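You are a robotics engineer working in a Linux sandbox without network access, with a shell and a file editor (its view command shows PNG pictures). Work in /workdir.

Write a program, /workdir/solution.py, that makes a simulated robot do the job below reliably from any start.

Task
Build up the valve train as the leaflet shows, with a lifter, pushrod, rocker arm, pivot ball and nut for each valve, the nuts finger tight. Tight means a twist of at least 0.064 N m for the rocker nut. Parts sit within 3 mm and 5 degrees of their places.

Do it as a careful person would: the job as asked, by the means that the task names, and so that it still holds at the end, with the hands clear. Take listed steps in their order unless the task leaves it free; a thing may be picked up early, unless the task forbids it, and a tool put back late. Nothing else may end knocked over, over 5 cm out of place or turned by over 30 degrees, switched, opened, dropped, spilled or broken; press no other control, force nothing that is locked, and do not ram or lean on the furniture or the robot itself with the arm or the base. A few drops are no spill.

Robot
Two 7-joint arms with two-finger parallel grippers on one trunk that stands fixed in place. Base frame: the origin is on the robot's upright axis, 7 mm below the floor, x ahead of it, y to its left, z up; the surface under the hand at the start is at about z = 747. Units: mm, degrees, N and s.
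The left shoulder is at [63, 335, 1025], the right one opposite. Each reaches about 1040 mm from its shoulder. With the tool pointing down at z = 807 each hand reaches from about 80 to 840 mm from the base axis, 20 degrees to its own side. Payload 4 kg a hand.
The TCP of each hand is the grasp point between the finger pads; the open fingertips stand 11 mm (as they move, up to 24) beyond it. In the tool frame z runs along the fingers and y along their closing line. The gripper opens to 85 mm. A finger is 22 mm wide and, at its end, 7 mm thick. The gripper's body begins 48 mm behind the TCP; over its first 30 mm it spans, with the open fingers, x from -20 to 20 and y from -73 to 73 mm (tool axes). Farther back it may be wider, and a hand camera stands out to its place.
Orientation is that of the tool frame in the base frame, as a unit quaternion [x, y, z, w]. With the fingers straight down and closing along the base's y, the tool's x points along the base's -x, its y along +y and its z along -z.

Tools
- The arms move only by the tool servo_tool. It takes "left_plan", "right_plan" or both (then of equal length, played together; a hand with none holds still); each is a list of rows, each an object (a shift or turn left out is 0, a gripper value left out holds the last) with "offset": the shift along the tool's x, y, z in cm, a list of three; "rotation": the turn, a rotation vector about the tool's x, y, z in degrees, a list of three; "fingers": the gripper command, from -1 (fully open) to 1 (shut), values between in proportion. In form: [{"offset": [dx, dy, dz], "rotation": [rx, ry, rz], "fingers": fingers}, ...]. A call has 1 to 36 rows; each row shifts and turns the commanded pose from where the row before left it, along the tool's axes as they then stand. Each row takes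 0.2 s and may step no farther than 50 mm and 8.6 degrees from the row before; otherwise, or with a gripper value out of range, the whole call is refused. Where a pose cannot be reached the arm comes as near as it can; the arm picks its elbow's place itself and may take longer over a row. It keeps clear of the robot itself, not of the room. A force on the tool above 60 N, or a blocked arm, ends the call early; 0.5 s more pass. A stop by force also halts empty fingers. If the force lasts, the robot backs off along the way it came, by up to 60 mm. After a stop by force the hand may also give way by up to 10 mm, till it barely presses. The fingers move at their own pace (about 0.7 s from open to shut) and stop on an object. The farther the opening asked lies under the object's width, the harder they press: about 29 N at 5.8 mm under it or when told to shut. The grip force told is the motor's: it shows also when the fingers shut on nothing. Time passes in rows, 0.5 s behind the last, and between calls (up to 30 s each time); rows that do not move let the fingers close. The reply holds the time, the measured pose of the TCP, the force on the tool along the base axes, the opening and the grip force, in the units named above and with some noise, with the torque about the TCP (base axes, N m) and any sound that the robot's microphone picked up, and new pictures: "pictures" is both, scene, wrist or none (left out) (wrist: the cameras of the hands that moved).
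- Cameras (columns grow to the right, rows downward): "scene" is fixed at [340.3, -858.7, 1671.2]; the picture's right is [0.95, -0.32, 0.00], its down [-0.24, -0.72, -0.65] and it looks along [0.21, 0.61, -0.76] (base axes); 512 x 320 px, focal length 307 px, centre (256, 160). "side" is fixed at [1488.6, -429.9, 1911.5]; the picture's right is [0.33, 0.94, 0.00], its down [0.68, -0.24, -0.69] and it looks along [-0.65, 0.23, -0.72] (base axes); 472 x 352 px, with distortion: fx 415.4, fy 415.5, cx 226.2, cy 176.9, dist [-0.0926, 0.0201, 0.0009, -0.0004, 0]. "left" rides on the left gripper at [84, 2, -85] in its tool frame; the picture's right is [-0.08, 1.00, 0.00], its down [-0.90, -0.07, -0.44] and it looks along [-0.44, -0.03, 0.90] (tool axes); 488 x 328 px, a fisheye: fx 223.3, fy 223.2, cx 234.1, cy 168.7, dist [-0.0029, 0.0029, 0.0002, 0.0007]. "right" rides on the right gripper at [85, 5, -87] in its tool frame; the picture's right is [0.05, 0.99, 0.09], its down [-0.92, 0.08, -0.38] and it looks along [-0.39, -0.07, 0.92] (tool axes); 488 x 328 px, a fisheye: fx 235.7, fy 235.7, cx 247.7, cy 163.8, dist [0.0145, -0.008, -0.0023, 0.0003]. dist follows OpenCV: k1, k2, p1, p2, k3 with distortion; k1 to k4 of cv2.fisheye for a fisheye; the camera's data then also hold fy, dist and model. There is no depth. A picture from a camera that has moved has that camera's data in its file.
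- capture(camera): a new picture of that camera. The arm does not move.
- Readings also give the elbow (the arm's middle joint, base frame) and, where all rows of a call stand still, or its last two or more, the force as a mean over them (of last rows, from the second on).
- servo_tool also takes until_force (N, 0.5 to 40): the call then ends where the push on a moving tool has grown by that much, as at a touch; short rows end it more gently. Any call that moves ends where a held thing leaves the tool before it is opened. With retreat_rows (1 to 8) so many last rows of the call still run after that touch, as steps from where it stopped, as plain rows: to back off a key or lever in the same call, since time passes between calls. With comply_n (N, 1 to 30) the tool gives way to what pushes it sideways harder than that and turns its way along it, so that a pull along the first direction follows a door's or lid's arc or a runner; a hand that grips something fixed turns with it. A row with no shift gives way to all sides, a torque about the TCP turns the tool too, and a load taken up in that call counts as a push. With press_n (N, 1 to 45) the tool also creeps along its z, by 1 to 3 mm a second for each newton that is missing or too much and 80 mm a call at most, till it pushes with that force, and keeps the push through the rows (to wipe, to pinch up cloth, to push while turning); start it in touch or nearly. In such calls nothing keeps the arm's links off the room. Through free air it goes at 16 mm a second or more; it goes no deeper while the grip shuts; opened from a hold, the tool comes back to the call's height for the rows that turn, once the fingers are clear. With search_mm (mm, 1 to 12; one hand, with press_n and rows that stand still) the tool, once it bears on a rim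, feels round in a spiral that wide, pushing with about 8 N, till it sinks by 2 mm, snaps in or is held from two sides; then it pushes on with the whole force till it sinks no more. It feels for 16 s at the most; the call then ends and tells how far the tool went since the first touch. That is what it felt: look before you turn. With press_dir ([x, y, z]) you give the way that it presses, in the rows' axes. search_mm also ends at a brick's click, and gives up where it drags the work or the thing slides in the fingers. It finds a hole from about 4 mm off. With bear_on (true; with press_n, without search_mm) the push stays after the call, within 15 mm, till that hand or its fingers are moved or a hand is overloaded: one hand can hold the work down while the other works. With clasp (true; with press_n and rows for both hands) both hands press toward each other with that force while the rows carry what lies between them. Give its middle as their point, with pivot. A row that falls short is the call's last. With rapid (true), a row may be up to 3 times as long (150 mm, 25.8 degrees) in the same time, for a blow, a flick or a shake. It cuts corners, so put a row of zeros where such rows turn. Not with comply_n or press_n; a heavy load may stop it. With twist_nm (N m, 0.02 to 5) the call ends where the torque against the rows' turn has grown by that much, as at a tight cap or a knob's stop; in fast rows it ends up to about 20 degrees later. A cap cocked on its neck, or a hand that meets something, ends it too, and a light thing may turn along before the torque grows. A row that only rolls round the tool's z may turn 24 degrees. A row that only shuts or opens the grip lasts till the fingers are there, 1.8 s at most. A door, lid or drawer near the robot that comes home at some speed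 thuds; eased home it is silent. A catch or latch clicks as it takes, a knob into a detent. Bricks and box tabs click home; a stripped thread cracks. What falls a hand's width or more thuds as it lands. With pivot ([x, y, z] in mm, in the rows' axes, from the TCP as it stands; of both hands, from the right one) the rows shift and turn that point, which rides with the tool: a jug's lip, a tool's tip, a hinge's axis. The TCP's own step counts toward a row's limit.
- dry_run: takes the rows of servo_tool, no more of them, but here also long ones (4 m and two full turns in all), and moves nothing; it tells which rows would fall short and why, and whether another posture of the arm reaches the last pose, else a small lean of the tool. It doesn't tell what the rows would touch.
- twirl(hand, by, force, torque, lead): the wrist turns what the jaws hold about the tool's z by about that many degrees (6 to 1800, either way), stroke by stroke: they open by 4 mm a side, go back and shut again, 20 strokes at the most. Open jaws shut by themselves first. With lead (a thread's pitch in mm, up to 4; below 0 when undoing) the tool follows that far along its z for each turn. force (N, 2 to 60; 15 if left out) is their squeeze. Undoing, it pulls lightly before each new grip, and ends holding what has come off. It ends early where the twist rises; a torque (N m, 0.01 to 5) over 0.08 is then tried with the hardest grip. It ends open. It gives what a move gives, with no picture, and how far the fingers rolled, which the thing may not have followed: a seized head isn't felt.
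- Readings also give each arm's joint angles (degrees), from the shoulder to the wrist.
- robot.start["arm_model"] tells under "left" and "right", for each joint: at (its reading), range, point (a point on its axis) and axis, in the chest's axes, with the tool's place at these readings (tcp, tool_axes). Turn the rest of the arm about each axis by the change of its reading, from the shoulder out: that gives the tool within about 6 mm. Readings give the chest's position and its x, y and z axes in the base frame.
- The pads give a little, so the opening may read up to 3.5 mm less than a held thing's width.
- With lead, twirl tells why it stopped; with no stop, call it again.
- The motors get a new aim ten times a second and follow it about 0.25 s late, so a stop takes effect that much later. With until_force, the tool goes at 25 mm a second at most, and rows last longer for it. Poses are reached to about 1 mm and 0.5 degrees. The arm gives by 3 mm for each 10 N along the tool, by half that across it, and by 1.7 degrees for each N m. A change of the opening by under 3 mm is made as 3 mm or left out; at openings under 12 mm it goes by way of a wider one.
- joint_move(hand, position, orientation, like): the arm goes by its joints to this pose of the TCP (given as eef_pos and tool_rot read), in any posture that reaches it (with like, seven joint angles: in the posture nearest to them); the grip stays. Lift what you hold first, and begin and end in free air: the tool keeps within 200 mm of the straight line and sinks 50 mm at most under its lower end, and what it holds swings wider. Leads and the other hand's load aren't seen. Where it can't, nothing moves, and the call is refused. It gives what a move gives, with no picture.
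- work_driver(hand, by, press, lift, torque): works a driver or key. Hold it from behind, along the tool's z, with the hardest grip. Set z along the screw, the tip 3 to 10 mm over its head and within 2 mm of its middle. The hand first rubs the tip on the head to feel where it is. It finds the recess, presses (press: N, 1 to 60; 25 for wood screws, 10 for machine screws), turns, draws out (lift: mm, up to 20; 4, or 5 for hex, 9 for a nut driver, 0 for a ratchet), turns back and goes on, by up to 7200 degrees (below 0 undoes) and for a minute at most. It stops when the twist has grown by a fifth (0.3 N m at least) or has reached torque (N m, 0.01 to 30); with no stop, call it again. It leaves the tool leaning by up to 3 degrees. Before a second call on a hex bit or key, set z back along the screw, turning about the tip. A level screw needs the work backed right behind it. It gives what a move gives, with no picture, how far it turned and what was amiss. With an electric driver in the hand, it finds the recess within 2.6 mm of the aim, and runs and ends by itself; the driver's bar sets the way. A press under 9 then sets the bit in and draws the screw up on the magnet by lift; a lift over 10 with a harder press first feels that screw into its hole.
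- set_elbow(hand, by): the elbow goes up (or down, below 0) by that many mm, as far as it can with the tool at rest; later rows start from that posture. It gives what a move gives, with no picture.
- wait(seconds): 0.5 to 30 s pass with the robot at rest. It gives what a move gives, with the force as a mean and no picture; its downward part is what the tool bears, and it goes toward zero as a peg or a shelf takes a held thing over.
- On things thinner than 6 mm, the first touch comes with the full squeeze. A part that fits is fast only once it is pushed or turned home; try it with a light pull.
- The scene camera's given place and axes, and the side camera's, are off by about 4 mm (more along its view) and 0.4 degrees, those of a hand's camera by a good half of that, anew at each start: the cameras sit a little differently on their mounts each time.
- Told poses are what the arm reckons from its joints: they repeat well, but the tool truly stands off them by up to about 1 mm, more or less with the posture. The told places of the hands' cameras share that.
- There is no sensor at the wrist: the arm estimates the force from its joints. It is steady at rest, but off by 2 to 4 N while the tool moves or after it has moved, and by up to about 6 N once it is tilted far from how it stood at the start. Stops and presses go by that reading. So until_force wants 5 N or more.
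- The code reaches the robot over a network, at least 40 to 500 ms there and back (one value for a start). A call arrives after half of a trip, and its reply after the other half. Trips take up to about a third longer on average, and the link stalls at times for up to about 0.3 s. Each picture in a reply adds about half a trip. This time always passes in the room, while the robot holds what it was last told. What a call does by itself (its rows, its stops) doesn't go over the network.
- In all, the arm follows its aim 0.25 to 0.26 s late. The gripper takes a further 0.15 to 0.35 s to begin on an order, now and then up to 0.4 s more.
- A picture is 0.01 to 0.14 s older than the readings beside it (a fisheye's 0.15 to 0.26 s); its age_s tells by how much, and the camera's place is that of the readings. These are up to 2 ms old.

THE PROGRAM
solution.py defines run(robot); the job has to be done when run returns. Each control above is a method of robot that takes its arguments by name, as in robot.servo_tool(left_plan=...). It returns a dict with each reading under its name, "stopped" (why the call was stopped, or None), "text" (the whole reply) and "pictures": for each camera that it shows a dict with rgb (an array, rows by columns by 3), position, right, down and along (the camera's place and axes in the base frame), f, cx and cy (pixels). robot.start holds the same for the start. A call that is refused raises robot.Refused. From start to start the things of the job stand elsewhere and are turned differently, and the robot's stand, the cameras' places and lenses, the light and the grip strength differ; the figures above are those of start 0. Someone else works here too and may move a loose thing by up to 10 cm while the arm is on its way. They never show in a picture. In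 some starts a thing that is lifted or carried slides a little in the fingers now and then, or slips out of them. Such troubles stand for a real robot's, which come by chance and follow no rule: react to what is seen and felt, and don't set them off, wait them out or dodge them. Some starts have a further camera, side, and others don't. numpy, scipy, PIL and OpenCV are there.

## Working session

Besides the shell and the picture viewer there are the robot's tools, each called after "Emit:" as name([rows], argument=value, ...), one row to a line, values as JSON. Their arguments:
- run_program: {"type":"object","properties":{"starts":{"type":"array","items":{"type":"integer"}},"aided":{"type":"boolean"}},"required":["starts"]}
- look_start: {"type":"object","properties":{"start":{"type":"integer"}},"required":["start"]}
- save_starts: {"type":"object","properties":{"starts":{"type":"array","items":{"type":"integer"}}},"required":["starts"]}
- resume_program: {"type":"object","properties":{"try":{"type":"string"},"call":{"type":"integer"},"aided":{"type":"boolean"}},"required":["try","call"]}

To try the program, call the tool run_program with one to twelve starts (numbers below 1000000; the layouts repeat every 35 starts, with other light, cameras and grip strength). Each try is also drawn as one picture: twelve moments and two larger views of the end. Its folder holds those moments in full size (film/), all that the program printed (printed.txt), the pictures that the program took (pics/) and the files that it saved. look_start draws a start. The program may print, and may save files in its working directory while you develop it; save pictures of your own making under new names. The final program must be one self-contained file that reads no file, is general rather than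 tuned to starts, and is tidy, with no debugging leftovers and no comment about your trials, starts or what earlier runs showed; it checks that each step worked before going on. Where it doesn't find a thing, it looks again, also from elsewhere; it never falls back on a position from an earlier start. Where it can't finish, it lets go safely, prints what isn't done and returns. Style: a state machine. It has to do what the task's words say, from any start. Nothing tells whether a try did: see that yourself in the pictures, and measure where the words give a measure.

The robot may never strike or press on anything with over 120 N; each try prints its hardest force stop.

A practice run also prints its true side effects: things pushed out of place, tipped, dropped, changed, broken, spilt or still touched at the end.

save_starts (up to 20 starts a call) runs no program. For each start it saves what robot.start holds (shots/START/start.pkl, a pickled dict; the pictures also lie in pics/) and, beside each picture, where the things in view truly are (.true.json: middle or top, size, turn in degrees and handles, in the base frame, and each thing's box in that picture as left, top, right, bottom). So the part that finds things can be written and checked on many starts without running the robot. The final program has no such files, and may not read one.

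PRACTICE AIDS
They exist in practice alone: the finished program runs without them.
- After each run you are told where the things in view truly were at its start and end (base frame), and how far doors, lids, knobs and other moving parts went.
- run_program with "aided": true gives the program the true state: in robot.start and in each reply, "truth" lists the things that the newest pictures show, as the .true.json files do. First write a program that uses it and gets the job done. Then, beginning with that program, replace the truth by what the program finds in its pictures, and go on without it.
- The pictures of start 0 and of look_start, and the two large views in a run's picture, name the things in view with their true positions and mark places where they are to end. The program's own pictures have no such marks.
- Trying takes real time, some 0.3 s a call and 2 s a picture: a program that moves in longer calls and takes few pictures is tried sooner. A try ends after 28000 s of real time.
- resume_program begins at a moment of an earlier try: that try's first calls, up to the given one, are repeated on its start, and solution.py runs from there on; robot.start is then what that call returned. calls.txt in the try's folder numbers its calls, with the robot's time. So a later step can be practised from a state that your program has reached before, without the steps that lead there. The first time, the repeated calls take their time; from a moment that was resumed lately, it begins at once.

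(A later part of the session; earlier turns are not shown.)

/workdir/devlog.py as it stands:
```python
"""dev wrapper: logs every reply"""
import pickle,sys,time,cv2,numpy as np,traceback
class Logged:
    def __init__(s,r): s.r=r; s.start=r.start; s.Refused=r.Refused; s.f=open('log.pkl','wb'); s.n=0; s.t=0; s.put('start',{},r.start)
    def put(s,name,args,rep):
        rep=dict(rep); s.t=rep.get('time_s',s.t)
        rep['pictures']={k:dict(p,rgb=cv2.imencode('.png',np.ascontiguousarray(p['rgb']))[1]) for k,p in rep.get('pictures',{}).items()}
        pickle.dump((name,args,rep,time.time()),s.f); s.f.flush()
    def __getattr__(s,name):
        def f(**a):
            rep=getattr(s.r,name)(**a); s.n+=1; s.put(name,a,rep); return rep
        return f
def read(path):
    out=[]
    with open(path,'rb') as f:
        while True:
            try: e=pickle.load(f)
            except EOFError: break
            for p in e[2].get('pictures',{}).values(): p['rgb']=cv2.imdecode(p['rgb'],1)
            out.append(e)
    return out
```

```bash
cd /workdir && cat src/a_geometry.py src/b_shapes.py
```

```text
"""Builds up a four-valve train: lifters, pushrods, rocker arms, pivot balls and nuts.

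Units are mm and degrees. A pose is a 4 x 4 matrix in the robot's base frame; the pose of a
thing also carries the common scale of the engine and its parts, which the cameras measure.
"""
import functools
import itertools
from dataclasses import dataclass, field

import cv2
import numpy as np
from scipy import ndimage
from scipy.spatial import ConvexHull
from scipy.spatial.transform import Rotation

# ---------------------------------------------------------------------------- geometry

X, Y, Z = np.eye(3)


def unit(v):
    return v / (np.linalg.norm(v, axis=-1, keepdims=True) + 1e-12)


def shift(*offset):
    pose = np.eye(4)
    pose[:3, 3] = np.ravel(offset)
    return pose


def turn(vector):
    """The pose that turns by a rotation vector."""
    pose = np.eye(4)
    pose[:3, :3] = cv2.Rodrigues(np.radians(np.asarray(vector, float)))[0]
    return pose


def scaled(scale):
    return np.diag([scale, scale, scale, 1.0])


def scale_of(pose):
    return np.linalg.norm(pose[:3, 0])


def rigid(pose):
    return pose @ scaled(1 / scale_of(pose))


def inverse(pose):
    return np.linalg.inv(pose)


def apply(pose, points):
    return np.asarray(points) @ pose[:3, :3].T + pose[:3, 3]


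def turn_about(point, vector):
    return shift(point) @ turn(vector) @ shift(-np.asarray(point))


def frame(origin, y_axis, z_axis):
    """The pose with this z axis and, as nearly as possible, this y axis."""
    z_axis = unit(np.asarray(z_axis, float))
    x_axis = unit(np.cross(y_axis, z_axis))
    pose = shift(origin)
    pose[:3, :3] = np.column_stack([x_axis, np.cross(z_axis, x_axis), z_axis])
    return pose


def rotation_between(a, b):
    """The rotation vector from pose a to pose b, in the axes of a."""
    return Rotation.from_matrix(rigid(a)[:3, :3].T @ rigid(b)[:3, :3]).as_rotvec(degrees=True)


def angle_between(a, b):
    return np.degrees(np.arccos(np.clip(unit(a) @ unit(b), -1, 1)))


def heading(vector):
    return np.degrees(np.arctan2(vector[1], vector[0]))


def bearing(degrees):
    return np.array([np.cos(np.radians(degrees)), np.sin(np.radians(degrees)), 0.0])


def polygon(x, y, z, radius, corners):
    return np.array([(x, y, z) + radius * bearing(360 * i / corners) for i in range(corners)])


def box(xs, ys, zs):
    return np.array(list(itertools.product(xs, ys, zs)), float)


def post(x, y, radius, zs, corners=12):
    return np.vstack([polygon(x, y, z, radius, corners) for z in zs])


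def slab(profile, ys):
    return np.array([(x, y, z) for x, z in profile for y in ys], float)


def line(a, b, spacing, radius=0.0):
    """Edge samples (point, tangent, radius); with a radius, one outline of a cylinder."""
    a, b = np.array(a, float), np.array(b, float)
    count = max(1, round(np.linalg.norm(b - a) / spacing))
    return np.array([[*(a + (b - a) * (i + 0.5) / count), *unit(b - a), radius] for i in range(count)])


def chain(points, spacing, closed=False):
    points = list(points) + ([points[0]] if closed else [])
    return np.vstack([line(a, b, spacing) for a, b in zip(points, points[1:])])


def ring(x, y, z, radius, count):
    tangents = np.cross(Z, polygon(0, 0, 0, 1, count))
    return np.column_stack([polygon(x, y, z, radius, count), tangents, np.zeros(count)])


def flanks(x, y, radius, zs, spacing):
    return np.vstack([line((x, y, zs[0]), (x, y, zs[1]), spacing, r) for r in (radius, -radius)])


def rectangle(xs, ys, z, spacing):
    corners = [(xs[0], ys[0], z), (xs[1], ys[0], z), (xs[1], ys[1], z), (xs[0], ys[1], z)]
    return chain(corners, spacing, closed=True)


class Shape:
    """A union of convex solids. A camera sees its edges, and its rims where they bound its outline."""

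    BEVELS = unit(np.delete(box((-1, 0, 1), (-1, 0, 1), (-1, 0, 1)), 13, axis=0))

    def __init__(self, solids, edges=(), rims=()):
        faces = [np.unique(ConvexHull(solid).equations.round(5), axis=0) for solid in solids]
        bevels = [np.column_stack([self.BEVELS, -(solid @ self.BEVELS.T).max(0)]) for solid in solids]
        self.faces = self._packed(faces)
        self.bevelled = self._packed([np.vstack(pair) for pair in zip(faces, bevels)])
        self.corners = np.vstack(solids)
        self.low, self.high = self.corners.min(0), self.corners.max(0)
        self.edges = np.vstack([np.zeros((0, 7)), *edges, *rims])
        self.is_rim = np.arange(len(self.edges)) >= sum(map(len, edges))

    @staticmethod
    def _packed(plane_sets):
        return np.vstack(plane_sets).astype(np.float32), np.cumsum([0] + [len(p) for p in plane_sets[:-1]])

    @staticmethod
    def _heights(planes, points):
        return planes[:, :3] @ np.asarray(points, np.float32).T + planes[:, 3:]

    def distance(self, points, exact_within=np.inf):
        """A lower bound of each point's distance, negative inside."""
        planes, firsts = self.bevelled
        result = np.maximum(self.low - points, points - self.high).max(1)
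        near = result < exact_within
        if near.any():
            result[near] = np.maximum.reduceat(self._heights(planes, points[near]), firsts).min(0)
        return result

    def hides(self, points, eye, skin=0.35):
        """Whether the shape, less its skin, lies between each point and the eye."""
        planes, firsts = self.faces
        start = self._heights(planes, points) + skin
        rate = self._heights(planes, [eye]) + skin - start
        rate[np.abs(rate) < 1e-6] = 1e-6
        crossing = -start / rate
        enter = np.maximum.reduceat(np.where(rate < 0, crossing, 0), firsts)
        leave = np.minimum.reduceat(np.where(rate > 0, crossing, 1), firsts)
        return (enter < leave).any(0)

    def outline(self, eye):
        """The edge points that the eye sees, and their tangents."""
        points, tangents, radii = self.edges[:, :3], self.edges[:, 3:6], self.edges[:, 6:]
        points = points + radii * unit(np.cross(tangents, points - eye))
        seen = ~self.hides(points, eye)
        rims = seen & self.is_rim
        seen[rims] = self.distance(points[rims] + 2 * unit(points[rims] - eye)) > -0.1
        return points[seen], tangents[seen]
# ---------------------------------------------------------------------------- the engine

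# The engine's frame lies on the table midway between the studs; x runs from bores to valves.
VALVE_YS = (-81.5, -29.2, 29.2, 81.5)
BORE_X, BORE_TOP, STUD_TOP, SPRING_X, SPRING_TOP, GUIDE_TOP = -60.4, 61.0, 231.5, 36.5, 201.5, 176.8
PLATE = ((-94.8, 85.6), (-150.4, 150.4), (0, 8))
SHELF = ((-83.4, -17), (-112.5, 112.5), (8, 24))
BLOCK = ((-17.5, 67), (-112.5, 112.5), (8, 101))
HEAD = ((-18, 67.5), (-113, 113), (101, 161))


def engine_shape():
    solids = [box(*PLATE), box(*SHELF), box(*BLOCK), box(*HEAD), box((-66, -54), (-81, 81), (20, 50))]
    edges = [rectangle((-19, 68.2), (-114, 114), 101.2, 14)]
    for x, y in itertools.product((-78.2, 69), (-134, 134)):
        solids.append(post(x, y, 10, (8, 16), 8))
    for y in VALVE_YS:
        guide = [(-36, y - 14.3), (12.5, y - 14.3), (12.5, y + 14.3), (-36, y + 14.3)]
        solids += [post(BORE_X, y, 17.5, (20, BORE_TOP)), post(0, y, 13, (161, 174), 8),
                   box((-40, 12.5), (y - 14.3, y + 14.3), (174, GUIDE_TOP)),
                   post(0, y, 4.8, (GUIDE_TOP, STUD_TOP), 8), post(SPRING_X, y, 14.4, (161, SPRING_TOP))]
        edges += [ring(BORE_X, y, BORE_TOP, 17.5, 16), ring(SPRING_X, y, SPRING_TOP, 14.4, 20),
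                  flanks(0, y, 4.8, (192, 228), 6), chain([(*corner, GUIDE_TOP) for corner in guide], 8)]
    return Shape(solids, edges, [rectangle(*PLATE[:2], z, 10) for z in PLATE[2]])


def faces(xs, ys, zs, spacing):
    """Points spread over the top and the sides of a box."""
    limits = (xs, ys, zs)
    inner = [np.arange(a + (b - a) % spacing / 2, b, spacing) for a, b in limits]
    return np.vstack([box(*inner[:axis], limits[axis][axis == 2:], *inner[axis + 1:]) for axis in range(3)])


def engine_colours():
    """Points on the engine and on the wood about it, with their usual colours."""
    wood = box((-125, -105, 100, 125), range(-140, 141, 35), (0,))
    rims = np.vstack([polygon(SPRING_X, y, SPRING_TOP, 9, 4) for y in VALVE_YS])
    groups = [(faces(*PLATE, 22), (50, 48, 48)), (faces(*SHELF, 24), (125, 48, 22)),
              (faces(*BLOCK, 24), (135, 50, 20)), (faces(*HEAD, 22), (90, 84, 74)), (wood, (190, 140, 70)),
              (box((-24, -10, 4), VALVE_YS, (GUIDE_TOP,)), (35, 33, 33)), (rims, (160, 135, 65))]
    return np.vstack([p for p, _ in groups]), np.vstack([np.tile(c, (len(p), 1)) for p, c in groups])


ENGINE = engine_shape()

# ---------------------------------------------------------------------------- the gripper

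OPEN = 85.0
PAD_LENGTH = 37.5


def tip_reach(gap):
    """How far the fingertips stand beyond the TCP at this opening."""
    return np.sqrt(57.5 ** 2 - (gap / 2 - 5.5) ** 2) - 33


def balls(radius, xs, ys, zs):
    return np.array([(*centre, radius) for centre in itertools.product(xs, ys, zs)], float)


def link(radius, xs, a, b, count):
    return np.array([(x, *point, radius) for x in xs for point in np.linspace(a, b, count)])


@functools.lru_cache(maxsize=None)
def finger_links(gap):
    """The links of both fingers in the tool frame, each as balls (x, y, z, radius)."""
    y, z = gap / 2, tip_reach(gap)
    knuckle, heel = (y + 7.7, z - 44.5), (y + 25.7, z - 51)
    crank = (30.6, -83.5) + 31.7 * bearing(33 - np.degrees(np.arcsin((y - 5.5) / 57.5)))[:2]
    finger = [link(3.3, (-7.7, -2.6, 2.6, 7.7), (y + 3.3, z - 3.3), (y + 3.3, z - 35), 7),
              link(4.5, (-3.5, 3.5), (y + 7.5, z - 16), (y + 8.5, z - 36), 4),
              link(7, (-7, 7), knuckle, heel, 3), link(7, (-13, 0, 13), knuckle, (13.2, -77.5), 5),
              link(8, (-7, 7), heel, crank, 5)]
    return [part * (1, side, 1, 1) for part in finger for side in (1, -1)]


PALM = np.vstack([balls(10, (-10, 10), (-28, 0, 28), (-75,)), balls(14, (-22, 22), (-18, 0, 18), (-98,))])
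WRIST = np.vstack([balls(47, (0,), (0,), range(-135, -330, -35)), balls(13, (-41,), (-10, 10), (-95, -115)),
                   balls(27, (81,), (0,), (-99,)), balls(25, (60,), (-28, 0, 28), (-150,))])


@functools.lru_cache(maxsize=None)
def hand_balls(gap):
    return np.vstack([*finger_links(gap), PALM, WRIST])


def open_pads_shape():
    solids, edges = [], []
    for side in (1, -1):
        face, inner, outer = side * 42.5, side * 43.7, side * 49.1
        solids.append(box((-11, 11), (face, outer), (-26.5, 11)))
        edges += [chain([(11, inner, -26.5), (11, outer, -26.5), (11, outer, 7.5), (11, inner, 7.5)], 2, True),
                  line((-6, face, 10.8), (6, face, 10.8), 1.5), line((-10.7, face, -24), (-10.7, face, 5), 2)]
    return Shape(solids, edges)


OPEN_PADS = open_pads_shape()
```

```bash
cd /workdir && cat src/c_vision.py
```

```text
# ---------------------------------------------------------------------------- pictures


def nudge(values):
    """The pose made of a shift and a rotation vector."""
    return shift(values[:3]) @ turn(values[3:6])


@dataclass
class Mount:
    """How a camera truly sits against its told place, in its own axes."""
    error: np.ndarray = field(default_factory=lambda: np.zeros(6))


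class View:
    """A picture with its camera."""

    def __init__(self, picture, mount, tool=None):
        self.rgb = np.asarray(picture["rgb"], np.float32)
        self.mount, self.tool = mount, tool
        self.told = frame(picture["position"], picture["down"], picture["along"])
        self.focal = np.array([picture["f"], picture.get("fy", picture["f"])])
        self.centre = np.array([picture["cx"], picture["cy"]]) - 0.5
        self.fisheye = picture.get("model") == "fisheye"
        self.distortion = np.asarray(picture.get("dist", np.zeros(4)))[:4 if self.fisheye else 2]
        rows, columns = np.indices(self.rgb.shape[:2])
        off_axis = np.hypot(columns - self.centre[0], rows - self.centre[1]) / self.focal[0]
        self.lit = (off_axis < (1.06 if self.fisheye else np.inf)).astype(np.uint8)
        self.clear = self.lit.copy()

    @property
    def pose(self):
        return self.told @ nudge(self.mount.error)

    def lens(self, points):
        """The pixels of points given in the camera's frame."""
        radius = np.hypot(points[..., 0], points[..., 1]) + 1e-9
        ideal = np.arctan2(radius, points[..., 2])
        if not self.fisheye:
            ideal = np.tan(np.minimum(ideal, 1.0))
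        bent = ideal * np.polyval([*self.distortion[::-1], 1], ideal ** 2)
        return points[..., :2] * (bent / radius)[..., None] * self.focal + self.centre

    def project(self, points):
        return self.lens(apply(inverse(self.pose), points))

    def sample(self, pixels, image=None, fingers_too=False):
        """The image's values at these pixels, and whether the pixels show the room."""
        image = self.rgb if image is None else image
        shape = pixels.shape[:-1]
        grid = pixels.reshape(-1, shape[-1], 2).astype(np.float32)
        values = cv2.remap(image, grid, None, cv2.INTER_LINEAR, borderMode=cv2.BORDER_REPLICATE)
        clear = cv2.remap(self.lit if fingers_too else self.clear, grid, None, cv2.INTER_NEAREST)
        return values.reshape(shape + image.shape[2:]), clear.reshape(shape) > 0


def match_edges(view, shape, placing, reach):
    """Looks for the shape's edges within so many pixels of where they should show.

    Gives the miss of each in pixels, its weight, and how it depends on the placing's entries.
    """
    points, tangents = shape.outline(inverse(placing)[:3, 3])
    if not len(points):
        return np.zeros(0), np.zeros(0), np.zeros((0, 12))
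    seen = apply(placing, points)
    pixels = view.lens(seen)
    slopes = (view.lens(seen[:, None] + 0.1 * np.eye(3)) - pixels[:, None]) / 0.1
    along = unit(np.einsum("nij,ni->nj", slopes, tangents @ placing[:3, :3].T))
    across = along[:, ::-1] * (1, -1)
    steps = np.arange(-reach - 1.5, reach + 1.6, 0.5)
    strip = pixels[:, None] + steps[:, None] * across[:, None]
    strips = np.stack([strip + side * along[:, None] for side in (-1, 0, 1)], 1)
    colours, clear = view.sample(strips, fingers_too=shape is OPEN_PADS)
    profile = colours.mean(1)
    contrast = np.linalg.norm(profile[:, 4:] + profile[:, 3:-1] - profile[:, 1:-3] - profile[:, :-4], axis=2)
    steps = steps[2:-2]
    before, here, after = contrast[:, :-2], contrast[:, 1:-1], contrast[:, 2:]
    merit = here * (here >= before) * (here > after) * np.exp(-(steps[1:-1] / reach) ** 2)
    pick = np.arange(len(points)), merit.argmax(1)
    before, here, after = before[pick], here[pick], after[pick]
    miss = steps[1:-1][pick[1]] + np.clip(0.25 * (before - after) / (before - 2 * here + after - 1e-6), -0.3, 0.3)
    weight = clear.all((1, 2)) * (merit[pick] > 0) * here ** 2 / (here ** 2 + 40 ** 2)
    pull = np.einsum("nij,nj->ni", slopes, across)
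    terms = pull[:, :, None] * np.column_stack([points, np.ones(len(points))])[:, None]
    return miss, weight, terms.reshape(-1, 12)


def align(sights, values, leeway, reaches, expected=0.0):
    """Adjusts values until the shapes lie on the edges in the pictures.

    sights(values) lists (view, shape, the shape's pose in that camera's frame); leeway is how
    far each value may be expected to stray.
    """
    values, leeway = np.array(values, float), np.array(leeway, float)
    for reach in reaches:
        current = sights(values)
        probes = [sights(values + 1e-3 * step) for step in np.eye(len(values))]
        stiffness, push = np.diag(leeway ** -2.0), (expected - values) / leeway ** 2
        rows, misses, weights = [], [], []
        for i, (view, shape, placing) in enumerate(current):
            miss, weight, terms = match_edges(view, shape, placing, reach)
            rates = np.array([(probe[i][2] - placing)[:3].ravel() / 1e-3 for probe in probes])
            rows.append(terms @ rates.T)
            misses.append(miss)
            weights.append(weight)
        rows, misses, weights = np.vstack(rows), np.concatenate(misses), np.concatenate(weights)
        step = np.zeros(len(values))
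        for tolerance in (1.0, 0.5, 0.3, 0.3):
            trust = weights / (1 + ((misses - rows @ step) / (tolerance * reach)) ** 2) ** 2
            step = np.linalg.solve(stiffness + rows.T @ (rows * trust[:, None]), push + rows.T @ (trust * misses))
        values += step
    return values


def spot_engine(views, table_z):
    """The rough pose of the engine: where its colours fit the pictures best."""
    points, colours = engine_colours()
    usual = np.log(colours + 20.0)

    def scores(pose, offsets):
        total = np.zeros(len(offsets))
        for view in views:
            shown = ~ENGINE.hides(points, apply(inverse(pose), view.pose[:3, 3]))
            found, clear = view.sample(view.project(apply(pose, points[shown]) + offsets[:, None]))
            share = clear[..., None] / (clear.sum(1)[:, None, None] + 1e-6)
            a, b = (c - (c * share).sum(1, keepdims=True) for c in (np.log(found + 20), usual[shown][None]))
            a, b = (c - 0.6 * c.mean(2, keepdims=True) for c in (a, b))
            spread = np.sqrt((a * a * share).sum((1, 2)) * (b * b * share).sum((1, 2))) + 0.01
            total += clear.mean(1) * (a * b * share).sum((1, 2)) / spread
        return total

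    def best(poses, offsets):
        rated = [(scores(pose, offsets), pose) for pose in poses]
        values, pose = max(rated, key=lambda pair: pair[0].max())
        return shift(offsets[values.argmax()]) @ pose, values.max()

    cells = [shift(x, y, table_z) @ turn(yaw * Z)
             for x in range(350, 851, 150) for y in range(-600, 601, 150) for yaw in range(-45, 46, 15)]
    pose, _ = best(cells, box(range(-60, 66, 25), range(-60, 66, 25), (0,)))
    close = [pose @ turn(yaw * Z) @ scaled(scale) for yaw in range(-12, 13, 3) for scale in (0.93, 1, 1.07)]
    return best(close, box(range(-20, 21, 5), range(-20, 21, 5), (-10, 0, 10)))


def mask_fingers(view, gap):
    """Marks the pixels that the hand's own fingers cover."""
    placing = inverse(view.pose) @ view.tool
    for part in (*finger_links(gap), PALM):
        hull = part[:, None, :3] + (part[:, None, 3:] + 0.5) * box((-1, 1), (-1, 1), (-1, 1))
        pixels = view.lens(apply(placing, hull.reshape(-1, 3)))
        cv2.fillConvexPoly(view.clear, cv2.convexHull(pixels.round().astype(np.int32)), 0)


def spot_pads(views):
    """Roughly how a hand camera is shifted, from where its open fingers show."""
    light = box((11,), (-46.4, 46.4), range(-24, 7, 3))
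    dark = np.vstack([box((-7, 0, 7), (-42.5, 42.5), range(-22, 8, 5)), box((11,), (-47, -45, 45, 47), (-31,))])
    shifts = box(range(-9, 10), range(-9, 10), range(-12, 13, 2))
    score = 0
    for view in views:
        placing, shade = inverse(view.told) @ view.tool, np.log(view.rgb.mean(2) + 10)
        a, b = (view.sample(view.lens(apply(placing, p) - shifts[:, None]), shade)[0] for p in (light, dark))
        score = score + a.mean(1) - b.mean(1) - 2 * a.std(1) - 2 * b.std(1)
    return np.concatenate([shifts[score.argmax()], np.zeros(3)])


def calibrate(views, engine, reaches):
    """Fits the engine's pose and scale together with the mounts of the hand cameras."""
    mounts = list({id(view.mount): view.mount for view in views}.values())

    def place(values):
        for i, mount in enumerate(mounts):
            mount.error = values[5 + 6 * i:11 + 6 * i]
        return shift(values[:3]) @ engine @ turn(values[3] * Z) @ scaled(1 + values[4] / 100)

    def sights(values):
        pose = place(values)
        cameras = [(view, inverse(view.pose)) for view in views]
        return ([(view, ENGINE, camera @ pose) for view, camera in cameras]
                + [(view, OPEN_PADS, camera @ view.tool) for view, camera in cameras])

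    values = np.concatenate([np.zeros(5), *(mount.error for mount in mounts)])
    return place(align(sights, values, [30, 30, 30, 10, 10] + len(mounts) * [3, 3, 4, 0.3, 0.3, 0.3], reaches))


def agreement(views, shape, pose):
    """The share of the shape's edges in view that lie on edges in the pictures."""
    matches = [match_edges(view, shape, inverse(view.pose) @ pose, 2) for view in views]
    hits = sum(weight @ (np.abs(miss) < 0.8) for miss, weight, _ in matches)
    return hits / (sum(np.count_nonzero(weight) for _, weight, _ in matches) + 1)
```

```bash
cd /workdir && cat src/d_arm.py src/e_bench.py solution.py
```

```text
# ---------------------------------------------------------------------------- the arms

UPPER_ARM, FOREARM, HAND = 420.8, 314.3, 309.5
NEAREST, FARTHEST = 270.0, 728.0
ROWS_PER_CALL = 36


class Trouble(Exception):
    """A step did not go as planned."""


class Link:
    """The robot, with its newest readings."""

    def __init__(self, robot):
        self.robot = robot
        self.readings = dict(robot.start)

    def call(self, control, **arguments):
        reply = getattr(self.robot, control)(**arguments)
        self.readings.update(reply)
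        return reply


def glide(start, goal, step=45.0, turn_step=8.0, long_way=False):
    """Poses on the straight way from start to goal, both included."""
    axis = np.cross(start[:3, 2], goal[:3, 2])
    swing = unit(axis) * angle_between(start[:3, 2], goal[:3, 2])
    roll = rotation_between(turn(swing) @ start, goal)[2]
    roll -= long_way * np.copysign(360, roll)
    way = goal[:3, 3] - start[:3, 3]
    count = np.ceil(max(1, np.linalg.norm(way) / step, np.hypot(np.linalg.norm(swing), roll) / turn_step))
    share = np.linspace(0, 1, int(count) + 1)[:, None]
    poses = np.tile(start, (len(share), 1, 1))
    poses[:, :3, 3] += share * way
    poses[:, :3, :3] = (Rotation.from_rotvec(share * swing, degrees=True).as_matrix() @ start[:3, :3]
                        @ Rotation.from_rotvec(share * roll * Z, degrees=True).as_matrix())
    return poses


class Arm:
    """One arm with its gripper and camera."""

    def __init__(self, link, side):
        self.link, self.side = link, side
        self.mount = Mount()
        self.opening = OPEN
        model = link.readings["arm_model"][side]
        self.shoulder = np.array([*model["point"][0][:2], 0]) + link.readings["chest position"]
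        self.roll_sign = np.sign(np.dot(model["axis"][6], model["tool_axes"][2]))
        self.first_view = View(link.readings["pictures"][side], self.mount, self.pose)
        self.camera = inverse(self.pose) @ self.first_view.told

    def reading(self, name):
        return np.array(self.link.readings[f"{self.side}_{name}"], float)

    @property
    def pose(self):
        return shift(self.reading("eef_pos")) @ turn(Rotation.from_quat(self.reading("tool_rot")).as_rotvec(True))

    @property
    def gap(self):
        return float(self.reading("finger_gap"))

    @property
    def roll(self):
        return self.roll_sign * self.reading("joint angles")[6]

    def postures(self, poses):
        """For each tool pose, with the elbow up: the elbow, the wrist and the three wrist angles."""
        wrist = poses[:, :3, 3] - HAND * poses[:, :3, 2]
        span = np.clip(np.linalg.norm(wrist - self.shoulder, axis=1, keepdims=True), NEAREST, FARTHEST)
        out = unit(wrist - self.shoulder)
        cosine = (UPPER_ARM ** 2 + span ** 2 - FOREARM ** 2) / (2 * UPPER_ARM * span)
        elbow = self.shoulder + UPPER_ARM * (cosine * out + np.sqrt(1 - cosine ** 2) * unit(Z - out[:, 2:] * out))
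        along, across = unit(wrist - elbow), unit(np.cross(Z, out))
        bend = np.stack([np.cross(across, along), across, along], 1) @ poses[:, :3, :3]
        angles = (np.arctan2(bend[:, 1, 2], bend[:, 0, 2]), np.arccos(np.clip(bend[:, 2, 2], -1, 1)),
                  np.arctan2(-bend[:, 2, 1], bend[:, 2, 0]))
        return elbow, wrist, np.degrees(np.column_stack(angles))

    def strain(self, poses):
        """How near each pose brings the arm to a limit: 0 is at ease, over 1 is out of reach."""
        _, wrist, angles = self.postures(poses)
        span = np.linalg.norm(wrist - self.shoulder, axis=1)
        twist, bend, roll = np.abs(angles).T
        spare = [(FARTHEST - span) / 30, (span - NEAREST) / 50, (140 - twist) / 50,
                 (bend - 10) / 12, (113 - bend) / 10, (168 - roll) / 30]
        return np.maximum(1 - np.min(spare, axis=0), 0)

    def can_follow(self, poses, roll=None):
        """Whether the arm gets along these poses, starting with its last joint at this angle."""
        strain, angles = self.strain(poses), self.postures(poses)[2]
        angles[0, 2] = angles[0, 2] if roll is None else roll
        return strain[1:].max() <= max(1.05, strain[0] + 0.05) and np.abs(np.diff(angles, axis=0)).max() < 90

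    def drawn_in(self, pose):
        """The pose, moved level toward the shoulder if it lies beyond reach."""
        out = pose[:3, 3] - HAND * pose[:3, 2] - self.shoulder
        excess = np.hypot(*out[:2]) - np.sqrt(max((FARTHEST - 5) ** 2 - out[2] ** 2, 0))
        return shift(-max(excess, 0) * bearing(heading(out))) @ pose

    def follow(self, poses, gap=None, rest=0, **options):
        """Moves through the poses, of which the first is the present one, then rests for some rows."""
        rows = [{"offset": list(a[:3, :3].T @ (b[:3, 3] - a[:3, 3]) / 10), "rotation": list(rotation_between(a, b))}
                for a, b in zip(poses, poses[1:])] + [{"offset": [0, 0, 0]} for _ in range(rest)]
        if gap is not None and gap != self.opening:
            self.opening = gap
            rows[0]["fingers"] = 1 - 2 * gap / OPEN
        for first in range(0, len(rows), ROWS_PER_CALL):
            last = first + ROWS_PER_CALL >= len(rows)
            extras = {name: value for name, value in options.items() if last or name != "pictures"}
            reply = self.link.call("servo_tool", **{f"{self.side}_plan": rows[first:first + ROWS_PER_CALL]}, **extras)
            if reply["stopped"]:
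                break
        return reply

    def move(self, goal, step=45.0, turn_step=8.0, **options):
        return self.follow(glide(self.pose, goal, step, turn_step), **options)

    def miss(self, goal):
        """How far the tool is from a pose, a degree counting as a millimetre."""
        return max(np.linalg.norm(goal[:3, 3] - self.pose[:3, 3]), np.linalg.norm(rotation_between(self.pose, goal)))

    def twisted(self):
        """Whether the shoulder has drifted from its plain, elbow-up posture."""
        return abs(self.reading("joint angles")[2]) > 45

    def centre_wrist(self):
        count = int(abs(self.roll) // 22) + 1
        self.follow([self.pose @ turn(-self.roll * i / count * Z) for i in range(count + 1)])

    def raise_elbow(self):
        sag = self.postures(self.pose[None])[0][0, 2] - self.reading("elbow")[2]
        if sag > 8:
            self.link.call("set_elbow", hand=self.side, by=float(sag))

    def upright(self):
        """The pose nearby at which the upper arm stands upright, so that it can turn on the spot."""
        elbow, wrist, _ = (value[0] for value in self.postures(self.pose[None]))
        if angle_between(elbow - self.shoulder, Z) < 12:
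            return self.pose
        return shift(self.shoulder + 310 * bearing(heading(wrist - self.shoulder)) + 380 * Z - wrist) @ self.pose

    def untwist(self):
        elbow, wrist, (twist, bend, roll) = (value[0] for value in self.postures(self.pose[None]))
        upper, swing = elbow - self.shoulder, heading(wrist - self.shoulder)
        plain = [-self.roll_sign * swing, np.degrees(np.arctan2(upper @ bearing(swing), upper[2])), 0,
                 angle_between(upper, wrist - elbow), self.roll_sign * twist, bend, self.roll_sign * roll]
        self.link.call("joint_move", hand=self.side, position=self.reading("eef_pos").tolist(),
                       orientation=self.reading("tool_rot").tolist(), like=[float(angle) for angle in plain])

    def look(self):
        reply = self.follow([], rest=2, pictures="wrist")
        if self.side not in reply["pictures"]:
            reply = self.link.call("capture", camera=self.side)
        view = View(reply["pictures"][self.side], self.mount, self.pose)
        mask_fingers(view, round(self.gap))
        return view
# ---------------------------------------------------------------------------- the bench

TRAVEL_MARGIN = 15.0
TALLEST_THING = 260.0
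TRUNK = Shape([box((-50, 170), (-460, 460), (650, 760)), post(0, 0, 45, (760, 2000)),
               post(60, 330, 60, (760, 1090)), post(60, -330, 60, (760, 1090))])


class Bench:
    """What is known of the work and of the things about it."""

    def __init__(self, engine):
        self.engine = engine
        self.trays = []
        self.parts = []
        self.clutter = None

    @property
    def table_z(self):
        return self.engine[2, 3]

    def solids(self, without=()):
        parts = [(part.kind.shape, part.pose) for part in self.parts if part not in without]
        return [(ENGINE, self.engine), (TRUNK, np.eye(4)), *self.trays, *parts]

    def room(self, centres, radii, without=()):
        """The free room about each ball, exact up to the travel margin."""
        room = centres[:, 2] - self.table_z
        if self.clutter is None:
            room = room - TALLEST_THING
        else:
            room = np.minimum(room, self.clutter.distance(centres))
        for shape, pose in self.solids(without):
            scale, corners = scale_of(pose), apply(pose, box(*zip(shape.low, shape.high)))
            near = np.maximum(corners.min(0) - centres, centres - corners.max(0)).max(1) < radii + TRAVEL_MARGIN
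            if near.any():
                found = shape.distance(apply(inverse(pose), centres[near]), (radii[near] + TRAVEL_MARGIN) / scale)
                room[near] = np.minimum(room[near], scale * found)
        return np.minimum(room - radii, TRAVEL_MARGIN)

    def clearance(self, arm, poses, hand, without=()):
        """For each tool pose, the least room left about the hand's balls and the forearm."""
        poses = np.reshape(poses, (-1, 4, 4))
        elbow, wrist, _ = arm.postures(poses)
        forearm = wrist[:, None] + np.linspace(0.15, 1, 6)[:, None] * (elbow - wrist)[:, None]
        centres = np.concatenate([hand[:, :3] @ poses[:, :3, :3].swapaxes(1, 2) + poses[:, None, :3, 3], forearm], 1)
        radii = np.tile(np.concatenate([hand[:, 3], np.full(6, 55.0)]), len(poses))
        return self.room(centres.reshape(-1, 3), radii, without).reshape(len(poses), -1).min(1)

    def route(self, arm, start, goal, hand, without=(), roll=None):
        """The lowest free way between two tool poses as a list of poses, or None."""
        at_start, at_goal = self.clearance(arm, [start, goal], hand, without) - 1

        def leg(a, b, margin, roll=None):
            for long_way in (False, True):
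                dense = glide(a, b, 12, 4, long_way)
                if arm.can_follow(dense, roll):
                    free = self.clearance(arm, dense, hand, without).min() >= margin
                    return list(glide(a, b, long_way=long_way)) if free else None
            return None

        direct = leg(start, goal, min(at_start, at_goal), roll)
        if direct:
            return direct
        for level in np.arange(max(start[2, 3], goal[2, 3]), self.table_z + 520, 40):
            a, b = (arm.drawn_in(shift(0, 0, level - pose[2, 3]) @ pose) for pose in (start, goal))
            across = leg(a, b, TRAVEL_MARGIN - 1, roll)
            up = across and leg(start, a, at_start, roll)
            down = up and leg(b, goal, at_goal)
            if down:
                return up + across + down
        return None

    def go(self, arm, goal, hand, without=(), gap=None):
        if arm.miss(goal) < 0.5 and gap in (None, arm.opening):
            return
        way = self.route(arm, arm.pose, goal, hand, without, arm.roll)
        if way is None:
            raise Trouble("no free way for the hand")
        reply = arm.follow(way, gap)
        if reply["stopped"] or arm.miss(goal) > 10:
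            raise Trouble(f"the hand fell short: {reply['stopped']}")

    def relax(self, arm, hand, without=()):
        """Brings a drifted arm back to its plain posture; the hand ends where it was."""
        pose = arm.pose
        if arm.twisted():
            arm.raise_elbow()
        if arm.twisted():
            self.go(arm, arm.upright(), hand, without)
            arm.untwist()
            self.go(arm, pose, hand, without)

    def travel(self, arm, goal, hand, without=(), gap=None):
        self.go(arm, goal, hand, without, gap)
        self.relax(arm, hand, without)

    def vantages(self, arm, target, distance, sight=-Z, facing=None):
        """Tool poses from which the hand camera sees the target about along the line of sight, best first."""
        lens = inverse(arm.camera @ turn(8 * X))
        poses, costs = [], []
        for tilt, around in [(0, 0), *itertools.product((10, 20, 30, 42), range(0, 360, 30))]:
            along = frame(target, Y, sight)[:3, :3] @ turn(tilt * bearing(around))[:3, 2]
            for yaw in range(0, 360, 20):
                poses.append(frame(target - distance * along, bearing(yaw), along) @ lens)
                costs.append(tilt + (0 if facing is None else 0.2 * angle_between(bearing(yaw), facing)))
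        poses = np.array(poses)
        strain = arm.strain(poses)
        costs = costs + 8 * strain + 0.03 * np.abs(arm.postures(poses)[2][:, 2] - arm.roll)
        for i in np.argsort(costs):
            if strain[i] < 0.9 and self.clearance(arm, poses[i], hand_balls(OPEN))[0] >= TRAVEL_MARGIN - 1:
                yield poses[i]

    def look_at(self, arm, target, distance, sight=-Z, facing=None):
        for pose in itertools.islice(self.vantages(arm, target, distance, sight, facing), 8):
            if self.route(arm, arm.pose, pose, hand_balls(OPEN), roll=arm.roll):
                self.travel(arm, pose, hand_balls(OPEN), gap=OPEN)
                return arm.look()
        return None
import sys
sys.path.insert(0,'/workdir')
from lib import *
import devlog,traceback,time,pickle
def run(robot):
    sys.stdout=open('out.txt','w',buffering=1); np.set_printoptions(precision=1,suppress=True,linewidth=170)
    robot=devlog.Logged(robot)
    try: go(robot)
    except Exception: traceback.print_exc(file=sys.stdout)
def go(robot):
    link=Link(robot); arms=[Arm(link,s) for s in('left','right')]
    E,sc=spot_engine([a.first_view for a in arms]+[View(robot.start['pictures']['scene'],Mount())],740)
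    bench=Bench(E); R=rigid(E); print(time.time(),E[:3,3],sc)
    def park(arm):
        s=np.sign(arm.shoulder[1]); p=arm.shoulder+420*bearing(65*s); p[2]=bench.table_z+400
        bench.travel(arm,frame(p,bearing(65*s-90),-Z),hand_balls(OPEN)); rep(arm,'park')
    def rep(arm,t): print(robot.n,robot.t,arm.side,t,arm.pose[:3,3],arm.reading('joint angles'),arm.postures(arm.pose[None])[2][0],arm.postures(arm.pose[None])[0][0]-arm.reading('elbow'))
    for a in arms: a.mount.error=spot_pads([a.first_view])
    for a in arms:
        a.centre_wrist(); rep(a,'centre'); bench.relax(a,hand_balls(OPEN)); rep(a,'relax')
    park(arms[0])
    for arm in arms[::-1]:
        s=np.sign(arm.shoulder[1]); order=[(-170,0),(-170,210),(-170,420),(110,420),(110,210),(110,0)]
        for x,y in order:
            v=bench.look_at(arm,apply(R,(x,s*y,0)),410,facing=-X); rep(arm,(x,y,v is not None and apply(inverse(R),v.pose[:3,3])))
        v=bench.look_at(arm,apply(R,(0,0,170)),250,sight=unit(np.array([.5,-.4*s,-1])),facing=-s*Y); rep(arm,('e1',v is not None))
        v=bench.look_at(arm,apply(R,(0,0,170)),250,sight=unit(np.array([.2,0,-1])),facing=s*Y); rep(arm,('e2',v is not None))
        park(arm)
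    for c in('scene','side'):
        if c in robot.start['pictures']: robot.capture(camera=c)
    print(time.time())
```

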